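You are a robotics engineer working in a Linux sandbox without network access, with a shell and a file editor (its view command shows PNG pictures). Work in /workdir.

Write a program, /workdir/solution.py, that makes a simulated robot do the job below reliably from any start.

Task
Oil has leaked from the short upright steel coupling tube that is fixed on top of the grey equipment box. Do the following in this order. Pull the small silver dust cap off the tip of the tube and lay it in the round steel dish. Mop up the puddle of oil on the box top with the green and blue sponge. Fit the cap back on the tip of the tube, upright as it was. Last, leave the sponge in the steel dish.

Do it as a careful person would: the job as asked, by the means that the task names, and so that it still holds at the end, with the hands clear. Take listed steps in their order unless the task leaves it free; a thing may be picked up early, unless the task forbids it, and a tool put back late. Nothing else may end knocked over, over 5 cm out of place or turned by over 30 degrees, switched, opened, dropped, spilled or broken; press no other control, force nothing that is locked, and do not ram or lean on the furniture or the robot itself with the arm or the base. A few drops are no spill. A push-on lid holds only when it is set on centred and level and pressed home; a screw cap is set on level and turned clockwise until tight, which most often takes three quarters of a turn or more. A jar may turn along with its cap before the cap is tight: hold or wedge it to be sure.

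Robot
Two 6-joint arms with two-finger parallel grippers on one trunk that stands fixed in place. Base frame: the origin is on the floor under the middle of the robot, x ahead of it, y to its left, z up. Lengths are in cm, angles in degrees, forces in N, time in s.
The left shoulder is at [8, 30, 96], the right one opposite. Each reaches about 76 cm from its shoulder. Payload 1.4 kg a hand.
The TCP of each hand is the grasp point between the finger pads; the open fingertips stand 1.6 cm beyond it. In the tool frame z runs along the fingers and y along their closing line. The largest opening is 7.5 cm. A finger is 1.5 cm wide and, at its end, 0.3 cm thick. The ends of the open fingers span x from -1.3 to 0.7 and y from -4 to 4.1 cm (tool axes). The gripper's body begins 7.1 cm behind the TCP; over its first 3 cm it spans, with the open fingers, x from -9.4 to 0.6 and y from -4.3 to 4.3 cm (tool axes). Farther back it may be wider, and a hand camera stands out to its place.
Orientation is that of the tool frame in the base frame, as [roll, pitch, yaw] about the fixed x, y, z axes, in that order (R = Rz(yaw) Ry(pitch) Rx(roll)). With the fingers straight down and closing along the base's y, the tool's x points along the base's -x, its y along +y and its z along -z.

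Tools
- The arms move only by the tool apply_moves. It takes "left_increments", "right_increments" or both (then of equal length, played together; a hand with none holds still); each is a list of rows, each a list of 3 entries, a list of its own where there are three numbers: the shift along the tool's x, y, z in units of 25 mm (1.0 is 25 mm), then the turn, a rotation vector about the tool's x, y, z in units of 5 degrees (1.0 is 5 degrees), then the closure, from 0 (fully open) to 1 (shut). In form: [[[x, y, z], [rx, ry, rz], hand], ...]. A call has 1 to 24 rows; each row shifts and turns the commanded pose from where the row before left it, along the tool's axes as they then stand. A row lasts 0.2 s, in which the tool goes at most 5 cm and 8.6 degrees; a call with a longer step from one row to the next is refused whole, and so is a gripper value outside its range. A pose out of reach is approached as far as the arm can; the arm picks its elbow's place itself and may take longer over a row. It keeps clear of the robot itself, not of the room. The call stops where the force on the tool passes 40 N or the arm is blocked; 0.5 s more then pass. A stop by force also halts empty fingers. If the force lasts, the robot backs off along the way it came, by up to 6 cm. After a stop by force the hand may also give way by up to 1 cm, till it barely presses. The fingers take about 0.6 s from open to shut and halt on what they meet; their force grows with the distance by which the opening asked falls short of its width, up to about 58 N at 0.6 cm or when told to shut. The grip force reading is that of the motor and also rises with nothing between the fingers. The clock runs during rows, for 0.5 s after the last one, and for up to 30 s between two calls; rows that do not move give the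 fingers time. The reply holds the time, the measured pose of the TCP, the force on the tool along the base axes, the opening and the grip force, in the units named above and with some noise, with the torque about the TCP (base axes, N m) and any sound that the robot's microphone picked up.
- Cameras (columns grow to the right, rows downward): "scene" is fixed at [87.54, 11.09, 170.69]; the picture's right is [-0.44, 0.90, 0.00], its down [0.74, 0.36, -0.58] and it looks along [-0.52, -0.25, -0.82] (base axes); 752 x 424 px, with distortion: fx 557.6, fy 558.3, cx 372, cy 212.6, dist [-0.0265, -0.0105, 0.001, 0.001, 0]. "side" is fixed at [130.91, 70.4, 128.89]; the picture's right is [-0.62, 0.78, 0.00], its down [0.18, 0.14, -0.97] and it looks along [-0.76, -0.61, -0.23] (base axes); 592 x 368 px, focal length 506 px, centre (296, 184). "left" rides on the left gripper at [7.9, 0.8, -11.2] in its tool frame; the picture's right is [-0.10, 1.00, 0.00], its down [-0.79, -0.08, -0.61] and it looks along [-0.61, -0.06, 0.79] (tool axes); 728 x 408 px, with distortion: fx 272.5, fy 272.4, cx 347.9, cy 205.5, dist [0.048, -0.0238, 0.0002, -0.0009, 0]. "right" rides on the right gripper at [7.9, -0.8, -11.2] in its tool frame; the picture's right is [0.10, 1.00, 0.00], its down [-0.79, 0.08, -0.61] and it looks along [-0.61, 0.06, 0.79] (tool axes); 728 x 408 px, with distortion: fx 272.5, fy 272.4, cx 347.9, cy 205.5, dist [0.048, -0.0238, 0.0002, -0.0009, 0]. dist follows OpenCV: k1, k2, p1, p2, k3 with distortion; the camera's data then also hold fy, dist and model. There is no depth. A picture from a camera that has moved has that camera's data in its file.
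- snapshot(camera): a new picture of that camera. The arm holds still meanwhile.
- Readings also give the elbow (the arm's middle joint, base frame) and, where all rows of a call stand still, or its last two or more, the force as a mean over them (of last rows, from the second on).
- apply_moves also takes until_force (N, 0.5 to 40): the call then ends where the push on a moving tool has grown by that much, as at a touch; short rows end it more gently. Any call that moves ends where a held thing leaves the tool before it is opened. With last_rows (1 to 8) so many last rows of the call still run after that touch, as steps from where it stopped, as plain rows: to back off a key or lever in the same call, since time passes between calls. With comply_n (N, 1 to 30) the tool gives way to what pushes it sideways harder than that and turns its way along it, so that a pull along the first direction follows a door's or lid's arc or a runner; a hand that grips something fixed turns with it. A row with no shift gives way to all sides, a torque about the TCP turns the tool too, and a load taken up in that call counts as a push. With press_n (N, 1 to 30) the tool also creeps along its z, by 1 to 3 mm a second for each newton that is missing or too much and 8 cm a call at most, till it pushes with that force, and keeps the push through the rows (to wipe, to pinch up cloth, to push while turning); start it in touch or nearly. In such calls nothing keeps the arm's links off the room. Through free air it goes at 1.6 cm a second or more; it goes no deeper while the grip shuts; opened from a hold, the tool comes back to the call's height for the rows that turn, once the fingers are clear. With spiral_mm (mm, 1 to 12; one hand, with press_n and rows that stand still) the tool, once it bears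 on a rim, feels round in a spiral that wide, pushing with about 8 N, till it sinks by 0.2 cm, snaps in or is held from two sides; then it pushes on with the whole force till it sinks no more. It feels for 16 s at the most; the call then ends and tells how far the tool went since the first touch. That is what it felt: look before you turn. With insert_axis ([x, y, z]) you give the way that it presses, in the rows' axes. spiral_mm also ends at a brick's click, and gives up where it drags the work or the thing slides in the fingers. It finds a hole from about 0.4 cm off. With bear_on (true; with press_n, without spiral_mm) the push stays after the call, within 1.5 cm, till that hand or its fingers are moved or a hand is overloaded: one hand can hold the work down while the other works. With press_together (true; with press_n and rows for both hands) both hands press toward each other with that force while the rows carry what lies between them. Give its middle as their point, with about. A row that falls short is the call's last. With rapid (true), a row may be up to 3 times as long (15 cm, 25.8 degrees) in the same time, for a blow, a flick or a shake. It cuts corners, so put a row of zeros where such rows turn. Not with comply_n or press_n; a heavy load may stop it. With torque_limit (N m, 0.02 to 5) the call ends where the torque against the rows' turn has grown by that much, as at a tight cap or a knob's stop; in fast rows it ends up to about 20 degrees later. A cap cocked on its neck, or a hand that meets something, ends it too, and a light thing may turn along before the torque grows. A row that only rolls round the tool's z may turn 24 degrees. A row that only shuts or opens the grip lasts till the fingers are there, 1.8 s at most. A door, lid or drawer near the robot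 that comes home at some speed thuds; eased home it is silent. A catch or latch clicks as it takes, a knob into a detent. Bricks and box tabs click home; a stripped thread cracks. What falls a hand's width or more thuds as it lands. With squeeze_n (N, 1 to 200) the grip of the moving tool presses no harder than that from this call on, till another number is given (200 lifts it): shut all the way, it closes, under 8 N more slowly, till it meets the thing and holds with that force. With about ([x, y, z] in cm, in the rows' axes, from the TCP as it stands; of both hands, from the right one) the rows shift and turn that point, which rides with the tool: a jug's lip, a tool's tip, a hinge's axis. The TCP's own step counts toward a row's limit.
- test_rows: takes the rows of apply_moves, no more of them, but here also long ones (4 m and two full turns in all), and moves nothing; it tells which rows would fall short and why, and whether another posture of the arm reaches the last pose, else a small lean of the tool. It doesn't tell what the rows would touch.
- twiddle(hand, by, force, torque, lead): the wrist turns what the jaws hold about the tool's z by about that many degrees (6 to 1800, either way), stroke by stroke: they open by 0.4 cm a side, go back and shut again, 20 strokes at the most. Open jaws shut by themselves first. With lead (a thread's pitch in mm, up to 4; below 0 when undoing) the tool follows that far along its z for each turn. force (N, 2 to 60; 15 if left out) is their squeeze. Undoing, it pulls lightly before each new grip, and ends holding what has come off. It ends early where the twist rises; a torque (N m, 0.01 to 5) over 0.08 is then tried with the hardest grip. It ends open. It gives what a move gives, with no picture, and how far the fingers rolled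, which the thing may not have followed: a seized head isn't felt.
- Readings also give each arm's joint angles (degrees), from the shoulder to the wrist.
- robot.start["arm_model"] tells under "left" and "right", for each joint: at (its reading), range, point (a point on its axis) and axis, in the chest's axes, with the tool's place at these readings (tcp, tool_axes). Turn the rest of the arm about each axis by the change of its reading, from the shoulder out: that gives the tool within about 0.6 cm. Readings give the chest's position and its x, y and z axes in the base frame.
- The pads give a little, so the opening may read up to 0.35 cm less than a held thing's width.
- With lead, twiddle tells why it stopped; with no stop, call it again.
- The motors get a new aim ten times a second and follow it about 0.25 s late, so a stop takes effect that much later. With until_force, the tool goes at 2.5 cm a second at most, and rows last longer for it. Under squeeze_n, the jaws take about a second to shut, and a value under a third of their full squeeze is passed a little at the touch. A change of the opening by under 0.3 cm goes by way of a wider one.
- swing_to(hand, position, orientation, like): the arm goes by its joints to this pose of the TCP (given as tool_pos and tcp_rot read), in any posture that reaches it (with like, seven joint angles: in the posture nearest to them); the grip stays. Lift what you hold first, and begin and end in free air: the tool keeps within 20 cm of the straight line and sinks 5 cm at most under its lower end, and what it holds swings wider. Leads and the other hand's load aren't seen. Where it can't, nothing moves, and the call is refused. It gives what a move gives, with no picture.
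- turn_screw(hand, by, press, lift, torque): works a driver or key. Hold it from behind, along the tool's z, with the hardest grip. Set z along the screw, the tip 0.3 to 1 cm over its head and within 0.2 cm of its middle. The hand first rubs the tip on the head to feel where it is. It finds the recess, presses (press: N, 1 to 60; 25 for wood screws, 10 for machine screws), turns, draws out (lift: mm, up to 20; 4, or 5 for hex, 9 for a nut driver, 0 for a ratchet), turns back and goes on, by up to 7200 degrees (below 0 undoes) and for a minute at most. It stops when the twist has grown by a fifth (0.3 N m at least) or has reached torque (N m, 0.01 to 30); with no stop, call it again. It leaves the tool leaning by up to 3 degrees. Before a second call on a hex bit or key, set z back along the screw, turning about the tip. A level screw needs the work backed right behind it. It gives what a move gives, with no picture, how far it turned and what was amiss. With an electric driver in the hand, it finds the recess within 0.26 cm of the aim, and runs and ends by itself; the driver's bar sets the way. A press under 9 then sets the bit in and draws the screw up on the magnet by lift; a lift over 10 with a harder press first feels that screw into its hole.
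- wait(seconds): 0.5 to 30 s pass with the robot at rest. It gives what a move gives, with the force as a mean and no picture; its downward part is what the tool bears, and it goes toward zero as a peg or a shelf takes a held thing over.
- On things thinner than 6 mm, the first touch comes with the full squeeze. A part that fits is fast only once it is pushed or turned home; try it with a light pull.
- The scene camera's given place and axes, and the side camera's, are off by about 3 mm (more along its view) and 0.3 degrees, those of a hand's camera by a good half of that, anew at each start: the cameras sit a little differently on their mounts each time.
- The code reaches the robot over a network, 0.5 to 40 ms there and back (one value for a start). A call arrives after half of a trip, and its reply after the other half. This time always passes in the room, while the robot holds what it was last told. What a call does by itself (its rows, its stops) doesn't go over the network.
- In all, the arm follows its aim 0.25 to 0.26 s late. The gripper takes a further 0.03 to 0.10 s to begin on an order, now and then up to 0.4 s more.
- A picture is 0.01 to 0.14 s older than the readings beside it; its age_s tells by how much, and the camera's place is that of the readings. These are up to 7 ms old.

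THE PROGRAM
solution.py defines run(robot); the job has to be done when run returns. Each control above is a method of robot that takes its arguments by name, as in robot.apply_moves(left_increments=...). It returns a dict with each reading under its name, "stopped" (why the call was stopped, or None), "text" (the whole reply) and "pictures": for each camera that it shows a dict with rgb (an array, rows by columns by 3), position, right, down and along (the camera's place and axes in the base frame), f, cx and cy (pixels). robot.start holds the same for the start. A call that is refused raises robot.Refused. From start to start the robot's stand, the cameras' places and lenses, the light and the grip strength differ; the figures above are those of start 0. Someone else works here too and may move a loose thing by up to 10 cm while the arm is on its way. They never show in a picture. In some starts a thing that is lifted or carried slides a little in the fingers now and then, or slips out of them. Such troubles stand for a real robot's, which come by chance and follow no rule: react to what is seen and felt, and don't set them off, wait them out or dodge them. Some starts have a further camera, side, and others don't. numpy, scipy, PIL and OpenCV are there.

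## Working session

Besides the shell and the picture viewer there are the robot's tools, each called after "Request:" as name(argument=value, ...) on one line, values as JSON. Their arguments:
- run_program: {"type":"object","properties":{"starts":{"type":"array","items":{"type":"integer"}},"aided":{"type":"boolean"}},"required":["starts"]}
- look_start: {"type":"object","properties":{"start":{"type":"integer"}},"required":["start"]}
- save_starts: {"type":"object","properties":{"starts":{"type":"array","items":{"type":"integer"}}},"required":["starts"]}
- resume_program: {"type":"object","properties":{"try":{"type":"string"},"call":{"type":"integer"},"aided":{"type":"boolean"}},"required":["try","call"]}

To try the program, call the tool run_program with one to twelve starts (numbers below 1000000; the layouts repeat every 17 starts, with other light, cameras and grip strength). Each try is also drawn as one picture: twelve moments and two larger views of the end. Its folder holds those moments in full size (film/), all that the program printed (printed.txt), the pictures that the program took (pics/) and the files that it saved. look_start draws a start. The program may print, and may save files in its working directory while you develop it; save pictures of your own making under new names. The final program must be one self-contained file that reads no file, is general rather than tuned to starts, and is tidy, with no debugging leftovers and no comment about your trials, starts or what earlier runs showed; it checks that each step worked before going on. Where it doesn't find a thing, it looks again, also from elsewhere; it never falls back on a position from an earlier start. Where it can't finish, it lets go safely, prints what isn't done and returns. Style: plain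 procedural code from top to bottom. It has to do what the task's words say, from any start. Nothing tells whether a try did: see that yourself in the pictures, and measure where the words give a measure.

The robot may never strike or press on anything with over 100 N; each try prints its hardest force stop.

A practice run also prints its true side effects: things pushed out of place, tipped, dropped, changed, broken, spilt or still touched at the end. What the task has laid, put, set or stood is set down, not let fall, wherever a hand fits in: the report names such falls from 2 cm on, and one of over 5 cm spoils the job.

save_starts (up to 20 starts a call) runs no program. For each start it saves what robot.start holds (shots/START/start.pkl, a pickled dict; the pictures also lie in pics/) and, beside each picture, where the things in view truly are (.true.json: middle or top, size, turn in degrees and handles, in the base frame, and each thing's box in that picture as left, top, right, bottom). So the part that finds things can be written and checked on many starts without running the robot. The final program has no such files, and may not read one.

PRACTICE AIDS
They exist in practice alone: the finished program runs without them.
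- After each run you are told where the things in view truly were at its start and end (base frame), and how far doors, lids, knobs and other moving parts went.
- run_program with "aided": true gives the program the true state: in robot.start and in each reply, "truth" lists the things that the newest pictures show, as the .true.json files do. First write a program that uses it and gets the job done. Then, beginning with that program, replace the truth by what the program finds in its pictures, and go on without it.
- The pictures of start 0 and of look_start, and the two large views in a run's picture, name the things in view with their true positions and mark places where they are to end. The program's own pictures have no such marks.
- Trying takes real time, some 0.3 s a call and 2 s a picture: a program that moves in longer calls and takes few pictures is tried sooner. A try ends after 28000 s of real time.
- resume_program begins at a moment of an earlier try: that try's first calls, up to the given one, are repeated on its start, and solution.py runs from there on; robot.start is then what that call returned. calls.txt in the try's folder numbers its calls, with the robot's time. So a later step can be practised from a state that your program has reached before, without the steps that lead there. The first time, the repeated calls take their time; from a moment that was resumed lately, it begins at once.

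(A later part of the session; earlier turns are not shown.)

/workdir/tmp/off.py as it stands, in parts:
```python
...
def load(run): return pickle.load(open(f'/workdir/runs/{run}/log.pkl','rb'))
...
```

Request:
run_program(starts=[54,55,56,57,58,59,60,61,62,63,64,65])

```text
start 54: the program ran to its end; ended at 231 s after 142 calls; force stops 0; side effects: none; picture: runs/026_start54/film.png
truly, at the start (base frame, cm): coupling dust cap middle [60.0, -26.5, 90.9], turned 0.0 degrees; parts dish top [48.4, 5.0, 88.0], turned 0.0 degrees; sponge middle [47.4, -10.0, 88.2]; round locating nest middle [43.0, 31.0, 90.7], turned 0.0 degrees; pendant power switch middle [36.1, 10.0, 79.5], turned to 90.0 degrees (shut 0.0, open 90.0); pendant stop button middle [36.1, -8.0, 80.3], slid to 0.0 (shut 0.0, open 0.5); antenna middle [60.3, -31.7, 70.0], turned to 0.0 degrees (shut 0.0, open 180.0); sealed kit pack middle [59.3, 30.5, 87.9], turned 0.0 degrees; sealed kit pack middle [59.5, 30.5, 90.6], turned 1.0 degrees; steel parts dish middle [48.4, 5.0, 88.7], turned 0.0 degrees; cordless control pendant middle [35.8, 1.0, 67.5], turned -90.0 degrees; blue reset button middle [73.8, -30.6, 68.7], slid to -0.0 (shut 0.0, open 0.3)
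truly, at the end (base frame, cm): coupling dust cap middle [60.0, -26.5, 90.9], turned 1.0 degrees; parts dish top [48.4, 5.0, 88.0], turned 0.0 degrees; sponge middle [48.8, 5.4, 89.6]; steel parts dish middle [48.4, 5.0, 88.7], turned 0.0 degrees; round locating nest middle [43.0, 31.0, 90.7], turned 0.0 degrees; pendant stop button middle [36.1, -8.0, 80.3], slid to 0.0 (shut 0.0, open 0.5); pendant power switch middle [36.1, 10.0, 79.5], turned to 90.0 degrees (shut 0.0, open 90.0); cordless control pendant middle [35.8, 1.0, 67.5], turned -90.0 degrees; sealed kit pack middle [59.5, 30.5, 90.6], turned 1.0 degrees; sealed kit pack middle [59.3, 30.5, 87.9], turned 0.0 degrees
truly, parts that move: pendant power switch turns from 0 (shut) to 90 (open) degrees: 90 at the start, 90 to 90 on the way, 90 at the end; pendant stop button slides from 0 (shut) to 5 (open) mm: 0 at the start, 0 to 0 on the way, 0 at the end; antenna turns from 0 (shut) to 180 (open) degrees: 0 at the start, 0 to 0 on the way, 0 at the end; blue reset button slides from 0 (shut) to 3 (open) mm: -0 at the start, -0 to -0 on the way, -0 at the end; emergency stop button slides from 0 (shut) to 6 (open) mm: 0 at the start, 0 to 0 on the way, 0 at the end

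start 55: the program ran to its end; ended at 284 s after 203 calls; force stops 0; side effects: none; picture: runs/026_start55/film.png
truly, at the start (base frame, cm): coupling dust cap middle [55.0, -26.5, 90.9], turned 0.0 degrees; parts dish top [43.4, 5.0, 88.0], turned 0.0 degrees; sponge middle [42.4, -10.0, 88.2]; antenna middle [55.3, -31.7, 70.0], turned to 0.0 degrees (shut 0.0, open 180.0); round locating nest middle [38.0, 31.0, 90.7], turned 0.0 degrees; pendant stop button middle [31.1, -8.0, 80.3], slid to 0.0 (shut 0.0, open 0.5); emergency stop button middle [68.7, -32.7, 74.9], slid to 0.0 (shut 0.0, open 0.6); blue reset button middle [68.8, -30.6, 68.7], slid to -0.0 (shut 0.0, open 0.3); steel parts dish middle [43.4, 5.0, 88.7], turned 0.0 degrees; sealed kit pack middle [54.5, 30.5, 90.6], turned 1.0 degrees; sealed kit pack middle [54.3, 30.5, 87.9], turned 0.0 degrees; cordless control pendant middle [30.8, 1.0, 67.5], turned -90.0 degrees; pendant power switch middle [31.1, 10.0, 79.5], turned to 90.0 degrees (shut 0.0, open 90.0)
truly, at the end (base frame, cm): coupling dust cap middle [55.0, -26.5, 90.9], turned 2.0 degrees; parts dish top [43.4, 5.0, 88.0], turned 0.0 degrees; sponge middle [43.6, 5.2, 89.6]; steel parts dish middle [43.4, 5.0, 88.7], turned 0.0 degrees; pendant stop button middle [31.1, -8.0, 80.3], slid to 0.0 (shut 0.0, open 0.5); pendant power switch middle [31.1, 10.0, 79.5], turned to 90.0 degrees (shut 0.0, open 90.0); round locating nest middle [38.0, 31.0, 90.7], turned 0.0 degrees; cordless control pendant middle [30.8, 1.0, 67.5], turned -90.0 degrees; sealed kit pack middle [54.5, 30.5, 90.6], turned 1.0 degrees; sealed kit pack middle [54.3, 30.5, 87.9], turned 0.0 degrees
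truly, parts that move: antenna turns from 0 (shut) to 180 (open) degrees: 0 at the start, 0 to 0 on the way, 0 at the end; pendant stop button slides from 0 (shut) to 5 (open) mm: 0 at the start, 0 to 0 on the way, 0 at the end; emergency stop button slides from 0 (shut) to 6 (open) mm: 0 at the start, 0 to 0 on the way, 0 at the end; blue reset button slides from 0 (shut) to 3 (open) mm: -0 at the start, -0 to -0 on the way, -0 at the end; pendant power switch turns from 0 (shut) to 90 (open) degrees: 90 at the start, 90 to 90 on the way, 90 at the end

start 56: the program ran to its end; ended at 236 s after 140 calls; force stops 0; side effects: none; picture: runs/026_start56/film.png
truly, at the start (base frame, cm): coupling dust cap middle [55.0, -21.5, 90.9], turned 0.0 degrees; parts dish top [43.4, 10.0, 88.0], turned 0.0 degrees; sponge middle [42.4, -5.0, 88.2]; pendant power switch middle [31.1, 15.0, 79.5], turned to 90.0 degrees (shut 0.0, open 90.0); round locating nest middle [38.0, 36.0, 90.7], turned 0.0 degrees; steel parts dish middle [43.4, 10.0, 88.7], turned 0.0 degrees; antenna middle [55.3, -26.7, 70.0], turned to 0.0 degrees (shut 0.0, open 180.0); sealed kit pack middle [54.3, 35.5, 87.9], turned 0.0 degrees; sealed kit pack middle [54.5, 35.5, 90.6], turned 1.0 degrees; cordless control pendant middle [30.8, 6.0, 67.5], turned -90.0 degrees; pendant stop button middle [31.1, -3.0, 80.3], slid to 0.0 (shut 0.0, open 0.5); emergency stop button middle [68.7, -27.7, 74.9], slid to 0.0 (shut 0.0, open 0.6); blue reset button middle [68.8, -25.6, 68.7], slid to -0.0 (shut 0.0, open 0.3); oblong locating nest middle [71.9, 36.5, 90.7], turned 1.0 degrees
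truly, at the end (base frame, cm): coupling dust cap middle [55.0, -21.5, 90.9], turned 1.0 degrees; parts dish top [43.4, 10.0, 88.0], turned 0.0 degrees; sponge middle [43.5, 10.8, 89.6]; steel parts dish middle [43.4, 10.0, 88.7], turned 0.0 degrees; round locating nest middle [38.0, 36.0, 90.7], turned 0.0 degrees; pendant stop button middle [31.1, -3.0, 80.3], slid to 0.0 (shut 0.0, open 0.5); pendant power switch middle [31.1, 15.0, 79.5], turned to 90.0 degrees (shut 0.0, open 90.0); sealed kit pack middle [54.5, 35.5, 90.6], turned 1.0 degrees; sealed kit pack middle [54.3, 35.5, 87.9], turned 0.0 degrees; cordless control pendant middle [30.8, 6.0, 67.5], turned -90.0 degrees; oblong locating nest middle [71.9, 36.5, 90.7], turned 1.0 degrees
truly, parts that move: pendant power switch turns from 0 (shut) to 90 (open) degrees: 90 at the start, 90 to 90 on the way, 90 at the end; antenna turns from 0 (shut) to 180 (open) degrees: 0 at the start, 0 to 0 on the way, 0 at the end; pendant stop button slides from 0 (shut) to 5 (open) mm: 0 at the start, 0 to 0 on the way, 0 at the end; emergency stop button slides from 0 (shut) to 6 (open) mm: 0 at the start, 0 to 0 on the way, 0 at the end; blue reset button slides from 0 (shut) to 3 (open) mm: -0 at the start, -0 to -0 on the way, -0 at the end

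start 57: the program ran to its end; ended at 256 s after 161 calls; force stops 0; side effects: none; picture: runs/026_start57/film.png
truly, at the start (base frame, cm): coupling dust cap middle [60.0, -26.5, 90.9], turned 0.0 degrees; parts dish top [48.4, 5.0, 88.0], turned 0.0 degrees; sponge middle [47.4, -10.0, 88.2]; round locating nest middle [43.0, 31.0, 90.7], turned 0.0 degrees; pendant power switch middle [36.1, 10.0, 79.5], turned to 90.0 degrees (shut 0.0, open 90.0); pendant stop button middle [36.1, -8.0, 80.3], slid to 0.0 (shut 0.0, open 0.5); antenna middle [60.3, -31.7, 70.0], turned to 0.0 degrees (shut 0.0, open 180.0); sealed kit pack middle [59.3, 30.5, 87.9], turned 0.0 degrees; sealed kit pack middle [59.5, 30.5, 90.6], turned 1.0 degrees; steel parts dish middle [48.4, 5.0, 88.7], turned 0.0 degrees; cordless control pendant middle [35.8, 1.0, 67.5], turned -90.0 degrees; blue reset button middle [73.8, -30.6, 68.7], slid to -0.0 (shut 0.0, open 0.3)
truly, at the end (base frame, cm): coupling dust cap middle [60.0, -26.5, 90.9], turned 4.0 degrees; parts dish top [48.4, 5.0, 88.0], turned 0.0 degrees; sponge middle [49.1, 5.4, 89.6]; steel parts dish middle [48.4, 5.0, 88.7], turned 0.0 degrees; pendant stop button middle [36.1, -8.0, 80.3], slid to 0.0 (shut 0.0, open 0.5); round locating nest middle [43.0, 31.0, 90.7], turned 0.0 degrees; pendant power switch middle [36.1, 10.0, 79.5], turned to 90.0 degrees (shut 0.0, open 90.0); cordless control pendant middle [35.8, 1.0, 67.5], turned -90.0 degrees; sealed kit pack middle [59.5, 30.5, 90.6], turned 1.0 degrees; sealed kit pack middle [59.3, 30.5, 87.9], turned 0.0 degrees
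truly, parts that move: pendant power switch turns from 0 (shut) to 90 (open) degrees: 90 at the start, 90 to 90 on the way, 90 at the end; pendant stop button slides from 0 (shut) to 5 (open) mm: 0 at the start, 0 to 0 on the way, 0 at the end; antenna turns from 0 (shut) to 180 (open) degrees: 0 at the start, 0 to 0 on the way, 0 at the end; blue reset button slides from 0 (shut) to 3 (open) mm: -0 at the start, -0 to -0 on the way, -0 at the end; emergency stop button slides from 0 (shut) to 6 (open) mm: 0 at the start, 0 to 0 on the way, 0 at the end

start 58: the program ran to its end; ended at 228 s after 142 calls; force stops 0; side effects: none; picture: runs/026_start58/film.png
truly, at the start (base frame, cm): coupling dust cap middle [55.0, -26.5, 90.9], turned 0.0 degrees; parts dish top [43.4, 5.0, 88.0], turned 0.0 degrees; sponge middle [42.4, -10.0, 88.2]; round locating nest middle [38.0, 31.0, 90.7], turned 0.0 degrees; sealed kit pack middle [54.3, 30.5, 87.9], turned 0.0 degrees; sealed kit pack middle [54.5, 30.5, 90.6], turned 1.0 degrees; antenna middle [55.3, -31.7, 70.0], turned to 0.0 degrees (shut 0.0, open 180.0); pendant stop button middle [31.1, -8.0, 80.3], slid to 0.0 (shut 0.0, open 0.5); emergency stop button middle [68.7, -32.7, 74.9], slid to 0.0 (shut 0.0, open 0.6); pendant power switch middle [31.1, 10.0, 79.5], turned to 90.0 degrees (shut 0.0, open 90.0); steel parts dish middle [43.4, 5.0, 88.7], turned 0.0 degrees; blue reset button middle [68.8, -30.6, 68.7], slid to -0.0 (shut 0.0, open 0.3); oblong locating nest middle [71.9, 31.5, 90.7], turned 1.0 degrees; cordless control pendant middle [30.8, 1.0, 67.5], turned -90.0 degrees
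truly, at the end (base frame, cm): coupling dust cap middle [55.0, -26.5, 90.9], turned 0.0 degrees; parts dish top [43.4, 5.0, 88.0], turned 0.0 degrees; sponge middle [43.5, 5.5, 89.6]; steel parts dish middle [43.4, 5.0, 88.7], turned 0.0 degrees; round locating nest middle [38.0, 31.0, 90.7], turned 0.0 degrees; pendant power switch middle [31.1, 10.0, 79.5], turned to 90.0 degrees (shut 0.0, open 90.0); sealed kit pack middle [54.5, 30.5, 90.6], turned 1.0 degrees; sealed kit pack middle [54.3, 30.5, 87.9], turned 0.0 degrees; cordless control pendant middle [30.8, 1.0, 67.5], turned -90.0 degrees; oblong locating nest middle [71.9, 31.5, 90.7], turned 1.0 degrees
truly, parts that move: antenna turns from 0 (shut) to 180 (open) degrees: 0 at the start, 0 to 0 on the way, 0 at the end; pendant stop button slides from 0 (shut) to 5 (open) mm: 0 at the start, 0 to 0 on the way, 0 at the end; emergency stop button slides from 0 (shut) to 6 (open) mm: 0 at the start, 0 to 0 on the way, 0 at the end; pendant power switch turns from 0 (shut) to 90 (open) degrees: 90 at the start, 90 to 90 on the way, 90 at the end; blue reset button slides from 0 (shut) to 3 (open) mm: -0 at the start, -0 to -0 on the way, -0 at the end

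start 59: the program ran to its end; ended at 249 s after 149 calls; force stops 0; side effects: none; picture: runs/026_start59/film.png
truly, at the start (base frame, cm): coupling dust cap middle [55.0, -21.5, 90.9], turned 0.0 degrees; parts dish top [43.4, 10.0, 88.0], turned 0.0 degrees; sponge middle [42.4, -5.0, 88.2]; pendant power switch middle [31.1, 15.0, 79.5], turned to 90.0 degrees (shut 0.0, open 90.0); round locating nest middle [38.0, 36.0, 90.7], turned 0.0 degrees; steel parts dish middle [43.4, 10.0, 88.7], turned 0.0 degrees; antenna middle [55.3, -26.7, 70.0], turned to 0.0 degrees (shut 0.0, open 180.0); sealed kit pack middle [54.3, 35.5, 87.9], turned 0.0 degrees; sealed kit pack middle [54.5, 35.5, 90.6], turned 1.0 degrees; cordless control pendant middle [30.8, 6.0, 67.5], turned -90.0 degrees; pendant stop button middle [31.1, -3.0, 80.3], slid to 0.0 (shut 0.0, open 0.5); emergency stop button middle [68.7, -27.7, 74.9], slid to 0.0 (shut 0.0, open 0.6); blue reset button middle [68.8, -25.6, 68.7], slid to -0.0 (shut 0.0, open 0.3); oblong locating nest middle [71.9, 36.5, 90.7], turned 1.0 degrees
truly, at the end (base frame, cm): coupling dust cap middle [55.0, -21.5, 90.9], turned 1.0 degrees; parts dish top [43.4, 10.0, 88.0], turned 0.0 degrees; sponge middle [43.6, 10.2, 89.6]; steel parts dish middle [43.4, 10.0, 88.7], turned 0.0 degrees; round locating nest middle [38.0, 36.0, 90.7], turned 0.0 degrees; pendant stop button middle [31.1, -3.0, 80.3], slid to 0.0 (shut 0.0, open 0.5); pendant power switch middle [31.1, 15.0, 79.5], turned to 90.0 degrees (shut 0.0, open 90.0); sealed kit pack middle [54.5, 35.5, 90.6], turned 1.0 degrees; sealed kit pack middle [54.3, 35.5, 87.9], turned 0.0 degrees; cordless control pendant middle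 [30.8, 6.0, 67.5], turned -90.0 degrees; oblong locating nest middle [71.9, 36.5, 90.7], turned 1.0 degrees
truly, parts that move: pendant power switch turns from 0 (shut) to 90 (open) degrees: 90 at the start, 90 to 90 on the way, 90 at the end; antenna turns from 0 (shut) to 180 (open) degrees: 0 at the start, 0 to 0 on the way, 0 at the end; pendant stop button slides from 0 (shut) to 5 (open) mm: 0 at the start, 0 to 0 on the way, 0 at the end; emergency stop button slides from 0 (shut) to 6 (open) mm: 0 at the start, 0 to 0 on the way, 0 at the end; blue reset button slides from 0 (shut) to 3 (open) mm: -0 at the start, -0 to -0 on the way, -0 at the end

start 60: the program ran to its end; ended at 252 s after 165 calls; force stops 0; side effects: none; picture: runs/026_start60/film.png
truly, at the start (base frame, cm): coupling dust cap middle [60.0, -26.5, 90.9], turned 0.0 degrees; parts dish top [48.4, 5.0, 88.0], turned 0.0 degrees; sponge middle [47.4, -10.0, 88.2]; round locating nest middle [43.0, 31.0, 90.7], turned 0.0 degrees; pendant power switch middle [36.1, 10.0, 79.5], turned to 90.0 degrees (shut 0.0, open 90.0); pendant stop button middle [36.1, -8.0, 80.3], slid to 0.0 (shut 0.0, open 0.5); antenna middle [60.3, -31.7, 70.0], turned to 0.0 degrees (shut 0.0, open 180.0); sealed kit pack middle [59.3, 30.5, 87.9], turned 0.0 degrees; sealed kit pack middle [59.5, 30.5, 90.6], turned 1.0 degrees; steel parts dish middle [48.4, 5.0, 88.7], turned 0.0 degrees; cordless control pendant middle [35.8, 1.0, 67.5], turned -90.0 degrees; emergency stop button middle [73.7, -32.7, 74.9], slid to 0.0 (shut 0.0, open 0.6); blue reset button middle [73.8, -30.6, 68.7], slid to -0.0 (shut 0.0, open 0.3)
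truly, at the end (base frame, cm): coupling dust cap middle [60.0, -26.5, 90.9], turned 0.0 degrees; parts dish top [48.4, 5.0, 88.0], turned 0.0 degrees; sponge middle [48.5, 5.7, 89.6]; steel parts dish middle [48.4, 5.0, 88.7], turned 0.0 degrees; round locating nest middle [43.0, 31.0, 90.7], turned 0.0 degrees; pendant power switch middle [36.1, 10.0, 79.5], turned to 90.0 degrees (shut 0.0, open 90.0); pendant stop button middle [36.1, -8.0, 80.3], slid to 0.0 (shut 0.0, open 0.5); cordless control pendant middle [35.8, 1.0, 67.5], turned -90.0 degrees; sealed kit pack middle [59.5, 30.5, 90.6], turned 1.0 degrees; sealed kit pack middle [59.3, 30.5, 87.9], turned 0.0 degrees
truly, parts that move: pendant power switch turns from 0 (shut) to 90 (open) degrees: 90 at the start, 90 to 90 on the way, 90 at the end; pendant stop button slides from 0 (shut) to 5 (open) mm: 0 at the start, 0 to 0 on the way, 0 at the end; antenna turns from 0 (shut) to 180 (open) degrees: 0 at the start, 0 to 0 on the way, 0 at the end; emergency stop button slides from 0 (shut) to 6 (open) mm: 0 at the start, 0 to 0 on the way, 0 at the end; blue reset button slides from 0 (shut) to 3 (open) mm: -0 at the start, -0 to -0 on the way, -0 at the end

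start 61: the program ran to its end; ended at 231 s after 139 calls; force stops 0; side effects: none; picture: runs/026_start61/film.png
truly, at the start (base frame, cm): coupling dust cap middle [55.0, -26.5, 90.9], turned 0.0 degrees; parts dish top [43.4, 5.0, 88.0], turned 0.0 degrees; sponge middle [42.4, -10.0, 88.2]; round locating nest middle [38.0, 31.0, 90.7], turned 0.0 degrees; sealed kit pack middle [54.3, 30.5, 87.9], turned 0.0 degrees; sealed kit pack middle [54.5, 30.5, 90.6], turned 1.0 degrees; antenna middle [55.3, -31.7, 70.0], turned to 0.0 degrees (shut 0.0, open 180.0); pendant stop button middle [31.1, -8.0, 80.3], slid to 0.0 (shut 0.0, open 0.5); emergency stop button middle [68.7, -32.7, 74.9], slid to 0.0 (shut 0.0, open 0.6); blue reset button middle [68.8, -30.6, 68.7], slid to -0.0 (shut 0.0, open 0.3); steel parts dish middle [43.4, 5.0, 88.7], turned 0.0 degrees; oblong locating nest middle [71.9, 31.5, 90.7], turned 1.0 degrees; cordless control pendant middle [30.8, 1.0, 67.5], turned -90.0 degrees; equipment box isolator middle [78.3, -18.5, 69.0], turned to 90.0 degrees (shut 0.0, open 90.0)
truly, at the end (base frame, cm): coupling dust cap middle [55.0, -26.5, 90.9], turned 2.0 degrees; parts dish top [43.4, 5.0, 88.0], turned 0.0 degrees; sponge middle [43.8, 5.3, 89.6]; steel parts dish middle [43.4, 5.0, 88.7], turned 0.0 degrees; round locating nest middle [38.0, 31.0, 90.7], turned 0.0 degrees; pendant power switch middle [31.1, 10.0, 79.5], turned to 90.0 degrees (shut 0.0, open 90.0); sealed kit pack middle [54.5, 30.5, 90.6], turned 1.0 degrees; sealed kit pack middle [54.3, 30.5, 87.9], turned 0.0 degrees; cordless control pendant middle [30.8, 1.0, 67.5], turned -90.0 degrees; oblong locating nest middle [71.9,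 31.5, 90.7], turned 1.0 degrees
truly, parts that move: antenna turns from 0 (shut) to 180 (open) degrees: 0 at the start, 0 to 0 on the way, 0 at the end; pendant stop button slides from 0 (shut) to 5 (open) mm: 0 at the start, 0 to 0 on the way, 0 at the end; emergency stop button slides from 0 (shut) to 6 (open) mm: 0 at the start, 0 to 0 on the way, 0 at the end; blue reset button slides from 0 (shut) to 3 (open) mm: -0 at the start, -0 to -0 on the way, -0 at the end; equipment box isolator turns from 0 (shut) to 90 (open) degrees: 90 at the start, 90 to 90 on the way, 90 at the end; pendant power switch turns from 0 (shut) to 90 (open) degrees: 90 at the start, 90 to 90 on the way, 90 at the end

start 62: the program ran to its end; ended at 243 s after 142 calls; force stops 0; side effects: none; picture: runs/026_start62/film.png
truly, at the start (base frame, cm): coupling dust cap middle [55.0, -21.5, 90.9], turned 0.0 degrees; parts dish top [43.4, 10.0, 88.0], turned 0.0 degrees; sponge middle [42.4, -5.0, 88.2]; pendant power switch middle [31.1, 15.0, 79.5], turned to 90.0 degrees (shut 0.0, open 90.0); round locating nest middle [38.0, 36.0, 90.7], turned 0.0 degrees; steel parts dish middle [43.4, 10.0, 88.7], turned 0.0 degrees; antenna middle [55.3, -26.7, 70.0], turned to 0.0 degrees (shut 0.0, open 180.0); sealed kit pack middle [54.3, 35.5, 87.9], turned 0.0 degrees; sealed kit pack middle [54.5, 35.5, 90.6], turned 1.0 degrees; cordless control pendant middle [30.8, 6.0, 67.5], turned -90.0 degrees; pendant stop button middle [31.1, -3.0, 80.3], slid to 0.0 (shut 0.0, open 0.5); emergency stop button middle [68.7, -27.7, 74.9], slid to 0.0 (shut 0.0, open 0.6); blue reset button middle [68.8, -25.6, 68.7], slid to -0.0 (shut 0.0, open 0.3); oblong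 locating nest middle [71.9, 36.5, 90.7], turned 1.0 degrees
truly, at the end (base frame, cm): coupling dust cap middle [55.0, -21.5, 90.9], turned 2.0 degrees; parts dish top [43.4, 10.0, 88.0], turned 0.0 degrees; sponge middle [43.8, 10.3, 89.6]; steel parts dish middle [43.4, 10.0, 88.7], turned 0.0 degrees; round locating nest middle [38.0, 36.0, 90.7], turned 0.0 degrees; pendant stop button middle [31.1, -3.0, 80.3], slid to 0.0 (shut 0.0, open 0.5); pendant power switch middle [31.1, 15.0, 79.5], turned to 90.0 degrees (shut 0.0, open 90.0); sealed kit pack middle [54.5, 35.5, 90.6], turned 1.0 degrees; sealed kit pack middle [54.3, 35.5, 87.9], turned 0.0 degrees; cordless control pendant middle [30.8, 6.0, 67.5], turned -90.0 degrees; oblong locating nest middle [71.9, 36.5, 90.7], turned 1.0 degrees
truly, parts that move: pendant power switch turns from 0 (shut) to 90 (open) degrees: 90 at the start, 90 to 90 on the way, 90 at the end; antenna turns from 0 (shut) to 180 (open) degrees: 0 at the start, 0 to 0 on the way, 0 at the end; pendant stop button slides from 0 (shut) to 5 (open) mm: 0 at the start, 0 to 0 on the way, 0 at the end; emergency stop button slides from 0 (shut) to 6 (open) mm: 0 at the start, 0 to 0 on the way, 0 at the end; blue reset button slides from 0 (shut) to 3 (open) mm: -0 at the start, -0 to -0 on the way, -0 at the end

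start 63: the program ran to its end; ended at 68 s after 39 calls; force stops 0; side effects: coupling cap tipped; coupling cap was dropped, not set down; picture: runs/026_start63/film.png
truly, at the start (base frame, cm): coupling dust cap middle [55.0, -21.5, 90.9], turned 0.0 degrees; parts dish top [43.4, 10.0, 88.0], turned 0.0 degrees; sponge middle [42.4, -5.0, 88.2]; pendant power switch middle [31.1, 15.0, 79.5], turned to 90.0 degrees (shut 0.0, open 90.0); round locating nest middle [38.0, 36.0, 90.7], turned 0.0 degrees; steel parts dish middle [43.4, 10.0, 88.7], turned 0.0 degrees; antenna middle [55.3, -26.7, 70.0], turned to 0.0 degrees (shut 0.0, open 180.0); sealed kit pack middle [54.3, 35.5, 87.9], turned 0.0 degrees; sealed kit pack middle [54.5, 35.5, 90.6], turned 1.0 degrees; cordless control pendant middle [30.8, 6.0, 67.5], turned -90.0 degrees; pendant stop button middle [31.1, -3.0, 80.3], slid to 0.0 (shut 0.0, open 0.5); emergency stop button middle [68.7, -27.7, 74.9], slid to 0.0 (shut 0.0, open 0.6); blue reset button middle [68.8, -25.6, 68.7], slid to -0.0 (shut 0.0, open 0.3); oblong locating nest middle [71.9, 36.5, 90.7], turned 1.0 degrees
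truly, at the end (base frame, cm): coupling dust cap middle [48.2, 27.9, 87.4], turned -121.0 degrees; parts dish top [43.4, 10.0, 88.0], turned 0.0 degrees; sponge middle [42.4, -5.0, 88.2]; round locating nest middle [38.0, 36.0, 90.7], turned 0.0 degrees; sealed kit pack middle [54.5, 35.5, 90.6], turned 1.0 degrees; steel parts dish middle [43.4, 10.0, 88.7], turned 0.0 degrees; sealed kit pack middle [54.3, 35.5, 87.9], turned 0.0 degrees; pendant power switch middle [31.1, 15.0, 79.5], turned to 90.0 degrees (shut 0.0, open 90.0); oblong locating nest middle [71.9, 36.5, 90.7], turned 1.0 degrees; pendant stop button middle [31.1, -3.0, 80.3], slid to 0.0 (shut 0.0, open 0.5); cordless control pendant middle [30.8, 6.0, 67.5], turned -90.0 degrees
truly, parts that move: pendant power switch turns from 0 (shut) to 90 (open) degrees: 90 at the start, 90 to 90 on the way, 90 at the end; antenna turns from 0 (shut) to 180 (open) degrees: 0 at the start, 0 to 0 on the way, 0 at the end; pendant stop button slides from 0 (shut) to 5 (open) mm: 0 at the start, 0 to 0 on the way, 0 at the end; emergency stop button slides from 0 (shut) to 6 (open) mm: 0 at the start, 0 to 0 on the way, 0 at the end; blue reset button slides from 0 (shut) to 3 (open) mm: -0 at the start, -0 to -0 on the way, -0 at the end
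Stopped, as a place is out of reach. Not done: lay the cap in the dish, mop up the oil, fit the cap back on, leave the sponge in the dish.

start 64: the program ran to its end; ended at 243 s after 146 calls; force stops 0; side effects: none; picture: runs/026_start64/film.png
truly, at the start (base frame, cm): coupling dust cap middle [55.0, -21.5, 90.9], turned 0.0 degrees; parts dish top [43.4, 10.0, 88.0], turned 0.0 degrees; sponge middle [42.4, -5.0, 88.2]; pendant power switch middle [31.1, 15.0, 79.5], turned to 90.0 degrees (shut 0.0, open 90.0); round locating nest middle [38.0, 36.0, 90.7], turned 0.0 degrees; steel parts dish middle [43.4, 10.0, 88.7], turned 0.0 degrees; antenna middle [55.3, -26.7, 70.0], turned to 0.0 degrees (shut 0.0, open 180.0); sealed kit pack middle [54.3, 35.5, 87.9], turned 0.0 degrees; sealed kit pack middle [54.5, 35.5, 90.6], turned 1.0 degrees; cordless control pendant middle [30.8, 6.0, 67.5], turned -90.0 degrees; pendant stop button middle [31.1, -3.0, 80.3], slid to 0.0 (shut 0.0, open 0.5); emergency stop button middle [68.7, -27.7, 74.9], slid to 0.0 (shut 0.0, open 0.6); blue reset button middle [68.8, -25.6, 68.7], slid to -0.0 (shut 0.0, open 0.3); oblong locating nest middle [71.9, 36.5, 90.7], turned 1.0 degrees
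truly, at the end (base frame, cm): coupling dust cap middle [55.0, -21.5, 90.9], turned 1.0 degrees; parts dish top [43.4, 10.0, 88.0], turned 0.0 degrees; sponge middle [43.5, 10.2, 89.6]; steel parts dish middle [43.4, 10.0, 88.7], turned 0.0 degrees; round locating nest middle [38.0, 36.0, 90.7], turned 0.0 degrees; pendant stop button middle [31.1, -3.0, 80.3], slid to 0.0 (shut 0.0, open 0.5); pendant power switch middle [31.1, 15.0, 79.5], turned to 90.0 degrees (shut 0.0, open 90.0); sealed kit pack middle [54.5, 35.5, 90.6], turned 1.0 degrees; sealed kit pack middle [54.3, 35.5, 87.9], turned 0.0 degrees; cordless control pendant middle [30.8, 6.0, 67.5], turned -90.0 degrees; oblong locating nest middle [71.9, 36.5, 90.7], turned 1.0 degrees
truly, parts that move: pendant power switch turns from 0 (shut) to 90 (open) degrees: 90 at the start, 90 to 90 on the way, 90 at the end; antenna turns from 0 (shut) to 180 (open) degrees: 0 at the start, 0 to 0 on the way, 0 at the end; pendant stop button slides from 0 (shut) to 5 (open) mm: 0 at the start, 0 to 0 on the way, 0 at the end; emergency stop button slides from 0 (shut) to 6 (open) mm: 0 at the start, 0 to 0 on the way, 0 at the end; blue reset button slides from 0 (shut) to 3 (open) mm: -0 at the start, -0 to -0 on the way, -0 at the end

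start 65: the program ran to its end; ended at 247 s after 145 calls; force stops 0; side effects: none; picture: runs/026_start65/film.png
truly, at the start (base frame, cm): coupling dust cap middle [55.0, -21.5, 90.9], turned 0.0 degrees; parts dish top [43.4, 10.0, 88.0], turned 0.0 degrees; sponge middle [42.4, -5.0, 88.2]; pendant power switch middle [31.1, 15.0, 79.5], turned to 90.0 degrees (shut 0.0, open 90.0); round locating nest middle [38.0, 36.0, 90.7], turned 0.0 degrees; steel parts dish middle [43.4, 10.0, 88.7], turned 0.0 degrees; antenna middle [55.3, -26.7, 70.0], turned to 0.0 degrees (shut 0.0, open 180.0); sealed kit pack middle [54.3, 35.5, 87.9], turned 0.0 degrees; sealed kit pack middle [54.5, 35.5, 90.6], turned 1.0 degrees; cordless control pendant middle [30.8, 6.0, 67.5], turned -90.0 degrees; pendant stop button middle [31.1, -3.0, 80.3], slid to 0.0 (shut 0.0, open 0.5); emergency stop button middle [68.7, -27.7, 74.9], slid to 0.0 (shut 0.0, open 0.6); blue reset button middle [68.8, -25.6, 68.7], slid to -0.0 (shut 0.0, open 0.3); oblong locating nest middle [71.9, 36.5, 90.7], turned 1.0 degrees
truly, at the end (base frame, cm): coupling dust cap middle [55.0, -21.5, 90.9], turned 1.0 degrees; parts dish top [43.4, 10.0, 88.0], turned 0.0 degrees; sponge middle [43.6, 10.1, 89.6]; steel parts dish middle [43.4, 10.0, 88.7], turned 0.0 degrees; round locating nest middle [38.0, 36.0, 90.7], turned 0.0 degrees; pendant stop button middle [31.1, -3.0, 80.3], slid to 0.0 (shut 0.0, open 0.5); pendant power switch middle [31.1, 15.0, 79.5], turned to 90.0 degrees (shut 0.0, open 90.0); sealed kit pack middle [54.5, 35.5, 90.6], turned 1.0 degrees; sealed kit pack middle [54.3, 35.5, 87.9], turned 0.0 degrees; cordless control pendant middle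 [30.8, 6.0, 67.5], turned -90.0 degrees; oblong locating nest middle [71.9, 36.5, 90.7], turned 1.0 degrees
truly, parts that move: pendant power switch turns from 0 (shut) to 90 (open) degrees: 90 at the start, 90 to 90 on the way, 90 at the end; antenna turns from 0 (shut) to 180 (open) degrees: 0 at the start, 0 to 0 on the way, 0 at the end; pendant stop button slides from 0 (shut) to 5 (open) mm: 0 at the start, 0 to 0 on the way, 0 at the end; emergency stop button slides from 0 (shut) to 6 (open) mm: 0 at the start, 0 to 0 on the way, 0 at the end; blue reset button slides from 0 (shut) to 3 (open) mm: -0 at the start, -0 to -0 on the way, -0 at the end
```

View /workdir/runs/026_start63/film.png

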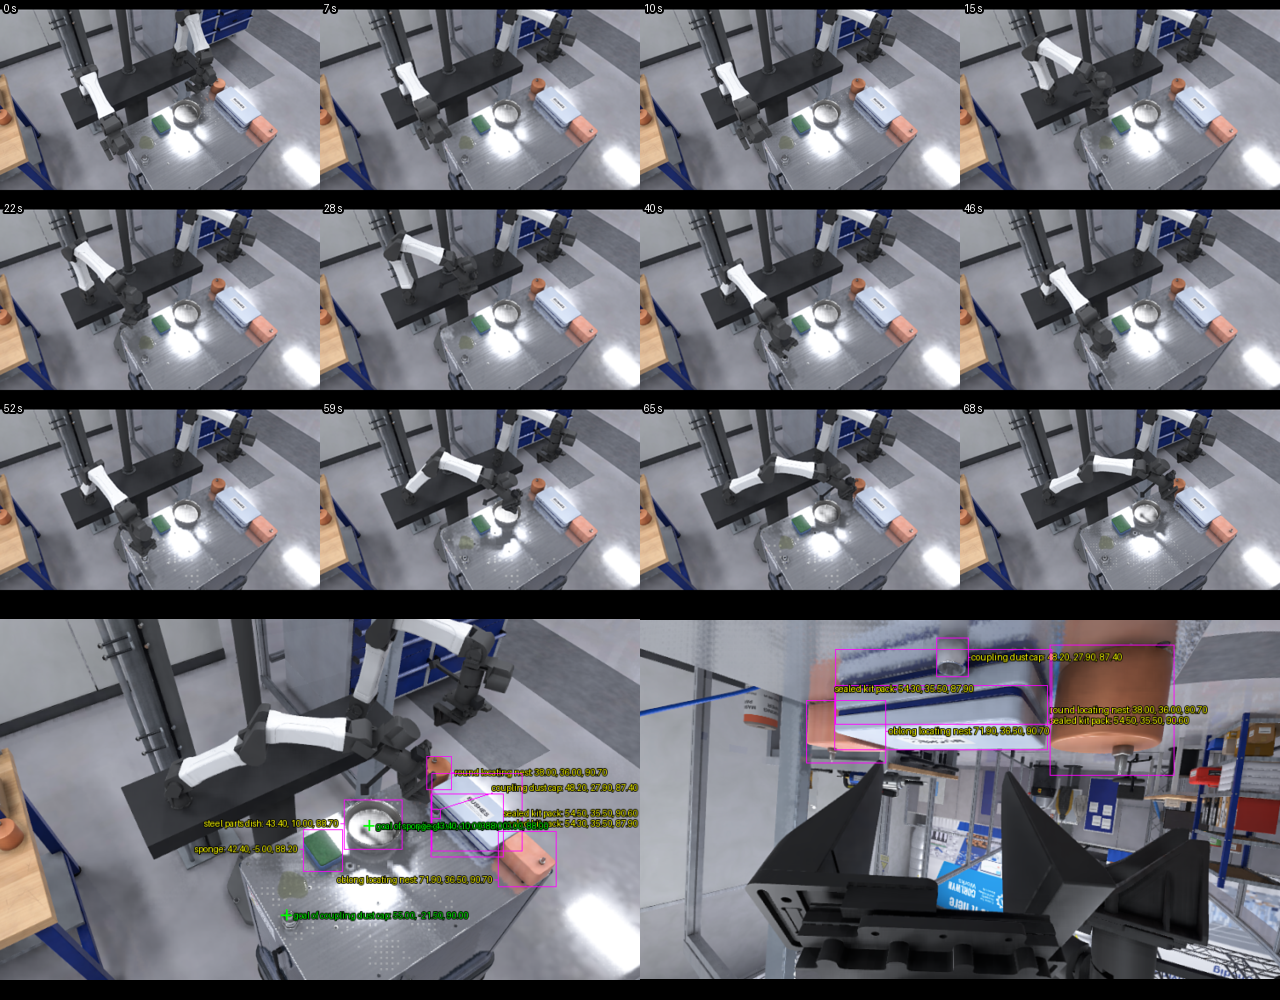

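```bash
cd /workdir/runs/026_start63; cat calls.txt | cut -c1-260; cat printed.txt; ls pics film
```

```text
1 1.9 s apply_moves
2 4.5 s apply_moves
3 7.4 s apply_moves
4 8.5 s apply_moves
5 9.7 s apply_moves
6 9.7 s snapshot
7 15.0 s apply_moves
8 16.0 s apply_moves
9 16.0 s snapshot
10 18.6 s apply_moves
11 18.6 s snapshot
12 21.9 s apply_moves
13 25.9 s apply_moves
14 25.9 s snapshot
15 28.4 s apply_moves
16 33.8 s apply_moves
17 35.1 s apply_moves
18 35.1 s snapshot
19 37.5 s apply_moves
20 40.4 s apply_moves
21 40.4 s snapshot
22 42.6 s apply_moves
23 42.6 s snapshot
24 45.0 s apply_moves
25 45.0 s snapshot
26 46.4 s apply_moves
27 47.7 s apply_moves
28 49.2 s apply_moves
29 50.4 s apply_moves
30 52.1 s apply_moves
31 52.1 s snapshot
32 53.5 s apply_moves
33 58.9 s apply_moves
34 62.2 s apply_moves
35 62.3 s snapshot
36 63.9 s apply_moves
37 65.1 s apply_moves
38 66.7 s apply_moves
39 68.2 s apply_moves
Stopped, as a place is out of reach. Not done: lay the cap in the dish, mop up the oil, fit the cap back on, leave the sponge in the dish.
film:
00_0s.png
01_7s.png
02_10s.png
03_15s.png
04_22s.png
05_28s.png
06_40s.png
07_46s.png
08_52s.png
09_59s.png
10_65s.png
11_68s.png

pics:
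000_left.json
000_left.png
000_right.json
000_right.png
000_scene.json
000_scene.png
000_side.json
000_side.png
007_scene.json
007_scene.png
011_right.json
011_right.png
013_right.json
013_right.png
017_right.json
017_right.png
023_right.json
023_right.png
027_right.json
027_right.png
029_right.json
029_right.png
031_right.json
031_right.png
039_right.json
039_right.png
044_right.json
044_right.png
```

```bash
cd /workdir/runs/026_start63/pics; python - <<'E'
import cv2,numpy as np,json
n=['011','013','017','023','039','044']
ims=[cv2.imread(f'{k}_right.png') for k in n]
for k,i in zip(n,ims): cv2.putText(i,k,(5,20),0,.7,(255,0,255),2); print(k,json.load(open(f'{k}_right.json'))['position'])
cv2.imwrite('/workdir/tmp/m.png',np.vstack([np.hstack(ims[i:i+2]) for i in (0,2,4)]))
print(open('044_right.json').read())
E
```

```text
011 [21.82, -17.29, 100.3]
013 [25.79, -22.05, 99.26]
017 [17.99, -12.38, 99.21]
023 [38.11, -24.92, 104.03]
039 [41.91, -24.49, 100.26]
044 [37.16, 13.13, 96.56]
{"position": [37.16, 13.13, 96.56], "right": [-0.8481, 0.5249, -0.0719], "down": [-0.0992, -0.024, 0.9947], "along": [0.5204, 0.8509, 0.0724], "f": 272.5, "cx": 347.9, "cy": 205.5, "fy": 272.4, "dist": [0.048, -0.0238, 0.0002, -0.0009, 0], "model": "radial", "age_s": 0.02}
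```

View /workdir/tmp/m.png

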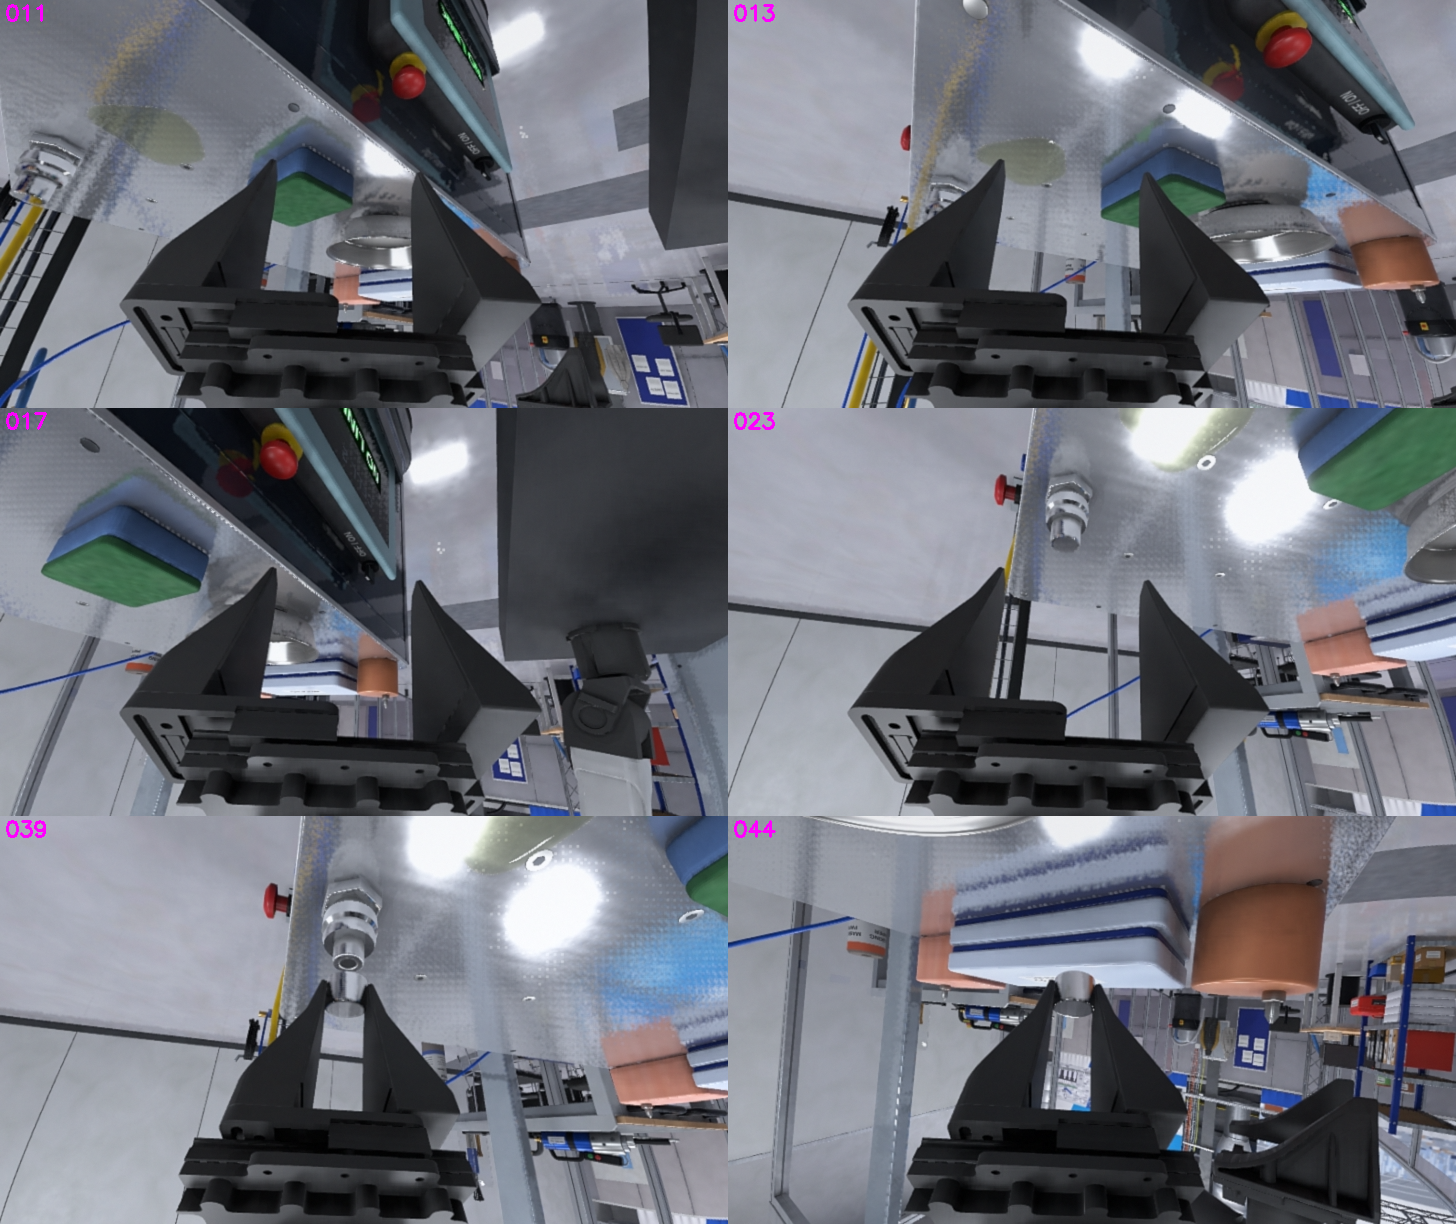

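```bash
cd /workdir; cat tmp/main.py tmp/dev.py > solution.py; ls shots | wc -l; ls shots | tr '\n' ' '; cat tmp/story.py | head -30
```

```text
17
0 1 10 11 12 13 14 15 16 2 3 4 5 6 7 8 9 import pickle,numpy as np,re,sys
run=sys.argv[1]; a,b=int(sys.argv[2]),int(sys.argv[3]); pat=sys.argv[4] if len(sys.argv)>4 else 'see_loose|grasp|== (turn|drag|slide|fit|press|set_cap|pick_cap|fetch|mop|let|grip_cap|set_down)|shows_m'
C=pickle.load(open(f'runs/{run}/calls.pkl','rb')); T={}; last={}
for c in C:
    last=dict(last); last.update({o['name']:(o['centre'],o.get('tilt')) for o in c['r'].get('truth') or [] if 'centre' in o}); T[c['n']]=last
n=0; prev=None
for l in open(f'runs/{run}/trace.txt'):
    m=re.match(r' +#(\d+)',l)
    if m: n=int(m[1])
    if re.search(pat,l) and a<=n<=b:
        t=T.get(n,{}); now=(t.get('coupling dust cap'),t.get('steel parts dish',[''])[0])
        print(n,re.sub(r' +',' ',l.strip().replace(' []','')),*(now if now!=prev else ())); prev=now
```

Request:
run_program(starts=[63], aided=true)

```text
start 63: the program ran to its end; ended at 76 s after 47 calls; force stops 0; side effects: coupling cap tipped; coupling cap was dropped, not set down; picture: runs/027_start63/film.png
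truly, at the start (base frame, cm): coupling dust cap middle [55.0, -21.5, 90.9], turned 0.0 degrees; parts dish top [43.4, 10.0, 88.0], turned 0.0 degrees; sponge middle [42.4, -5.0, 88.2]; pendant power switch middle [31.1, 15.0, 79.5], turned to 90.0 degrees (shut 0.0, open 90.0); round locating nest middle [38.0, 36.0, 90.7], turned 0.0 degrees; steel parts dish middle [43.4, 10.0, 88.7], turned 0.0 degrees; antenna middle [55.3, -26.7, 70.0], turned to 0.0 degrees (shut 0.0, open 180.0); sealed kit pack middle [54.3, 35.5, 87.9], turned 0.0 degrees; sealed kit pack middle [54.5, 35.5, 90.6], turned 1.0 degrees; cordless control pendant middle [30.8, 6.0, 67.5], turned -90.0 degrees; pendant stop button middle [31.1, -3.0, 80.3], slid to 0.0 (shut 0.0, open 0.5); emergency stop button middle [68.7, -27.7, 74.9], slid to 0.0 (shut 0.0, open 0.6); blue reset button middle [68.8, -25.6, 68.7], slid to -0.0 (shut 0.0, open 0.3); oblong locating nest middle [71.9, 36.5, 90.7], turned 1.0 degrees
truly, at the end (base frame, cm): coupling dust cap middle [58.5, 26.3, 87.7], turned 168.0 degrees; parts dish top [43.4, 10.0, 88.0], turned 0.0 degrees; sponge middle [42.4, -5.0, 88.2]; sealed kit pack middle [54.5, 35.5, 90.6], turned 1.0 degrees; sealed kit pack middle [54.3, 35.5, 87.9], turned 0.0 degrees; round locating nest middle [38.0, 36.0, 90.7], turned 0.0 degrees; steel parts dish middle [43.4, 10.0, 88.7], turned 0.0 degrees; pendant power switch middle [31.1, 15.0, 79.5], turned to 90.0 degrees (shut 0.0, open 90.0); oblong locating nest middle [71.9, 36.5, 90.7], turned 1.0 degrees; pendant stop button middle [31.1, -3.0, 80.3], slid to 0.0 (shut 0.0, open 0.5); cordless control pendant middle [30.8, 6.0, 67.5], turned -90.0 degrees
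truly, parts that move: pendant power switch turns from 0 (shut) to 90 (open) degrees: 90 at the start, 90 to 90 on the way, 90 at the end; antenna turns from 0 (shut) to 180 (open) degrees: 0 at the start, 0 to 0 on the way, 0 at the end; pendant stop button slides from 0 (shut) to 5 (open) mm: 0 at the start, 0 to 0 on the way, 0 at the end; emergency stop button slides from 0 (shut) to 6 (open) mm: 0 at the start, 0 to 0 on the way, 0 at the end; blue reset button slides from 0 (shut) to 3 (open) mm: -0 at the start, -0 to -0 on the way, -0 at the end
Stopped, as a place is out of reach. Not done: lay the cap in the dish, mop up the oil, fit the cap back on, leave the sponge in the dish.
calls 47 t 76.0 cpu 4 sounds [(35, 'pop')] stops []
```

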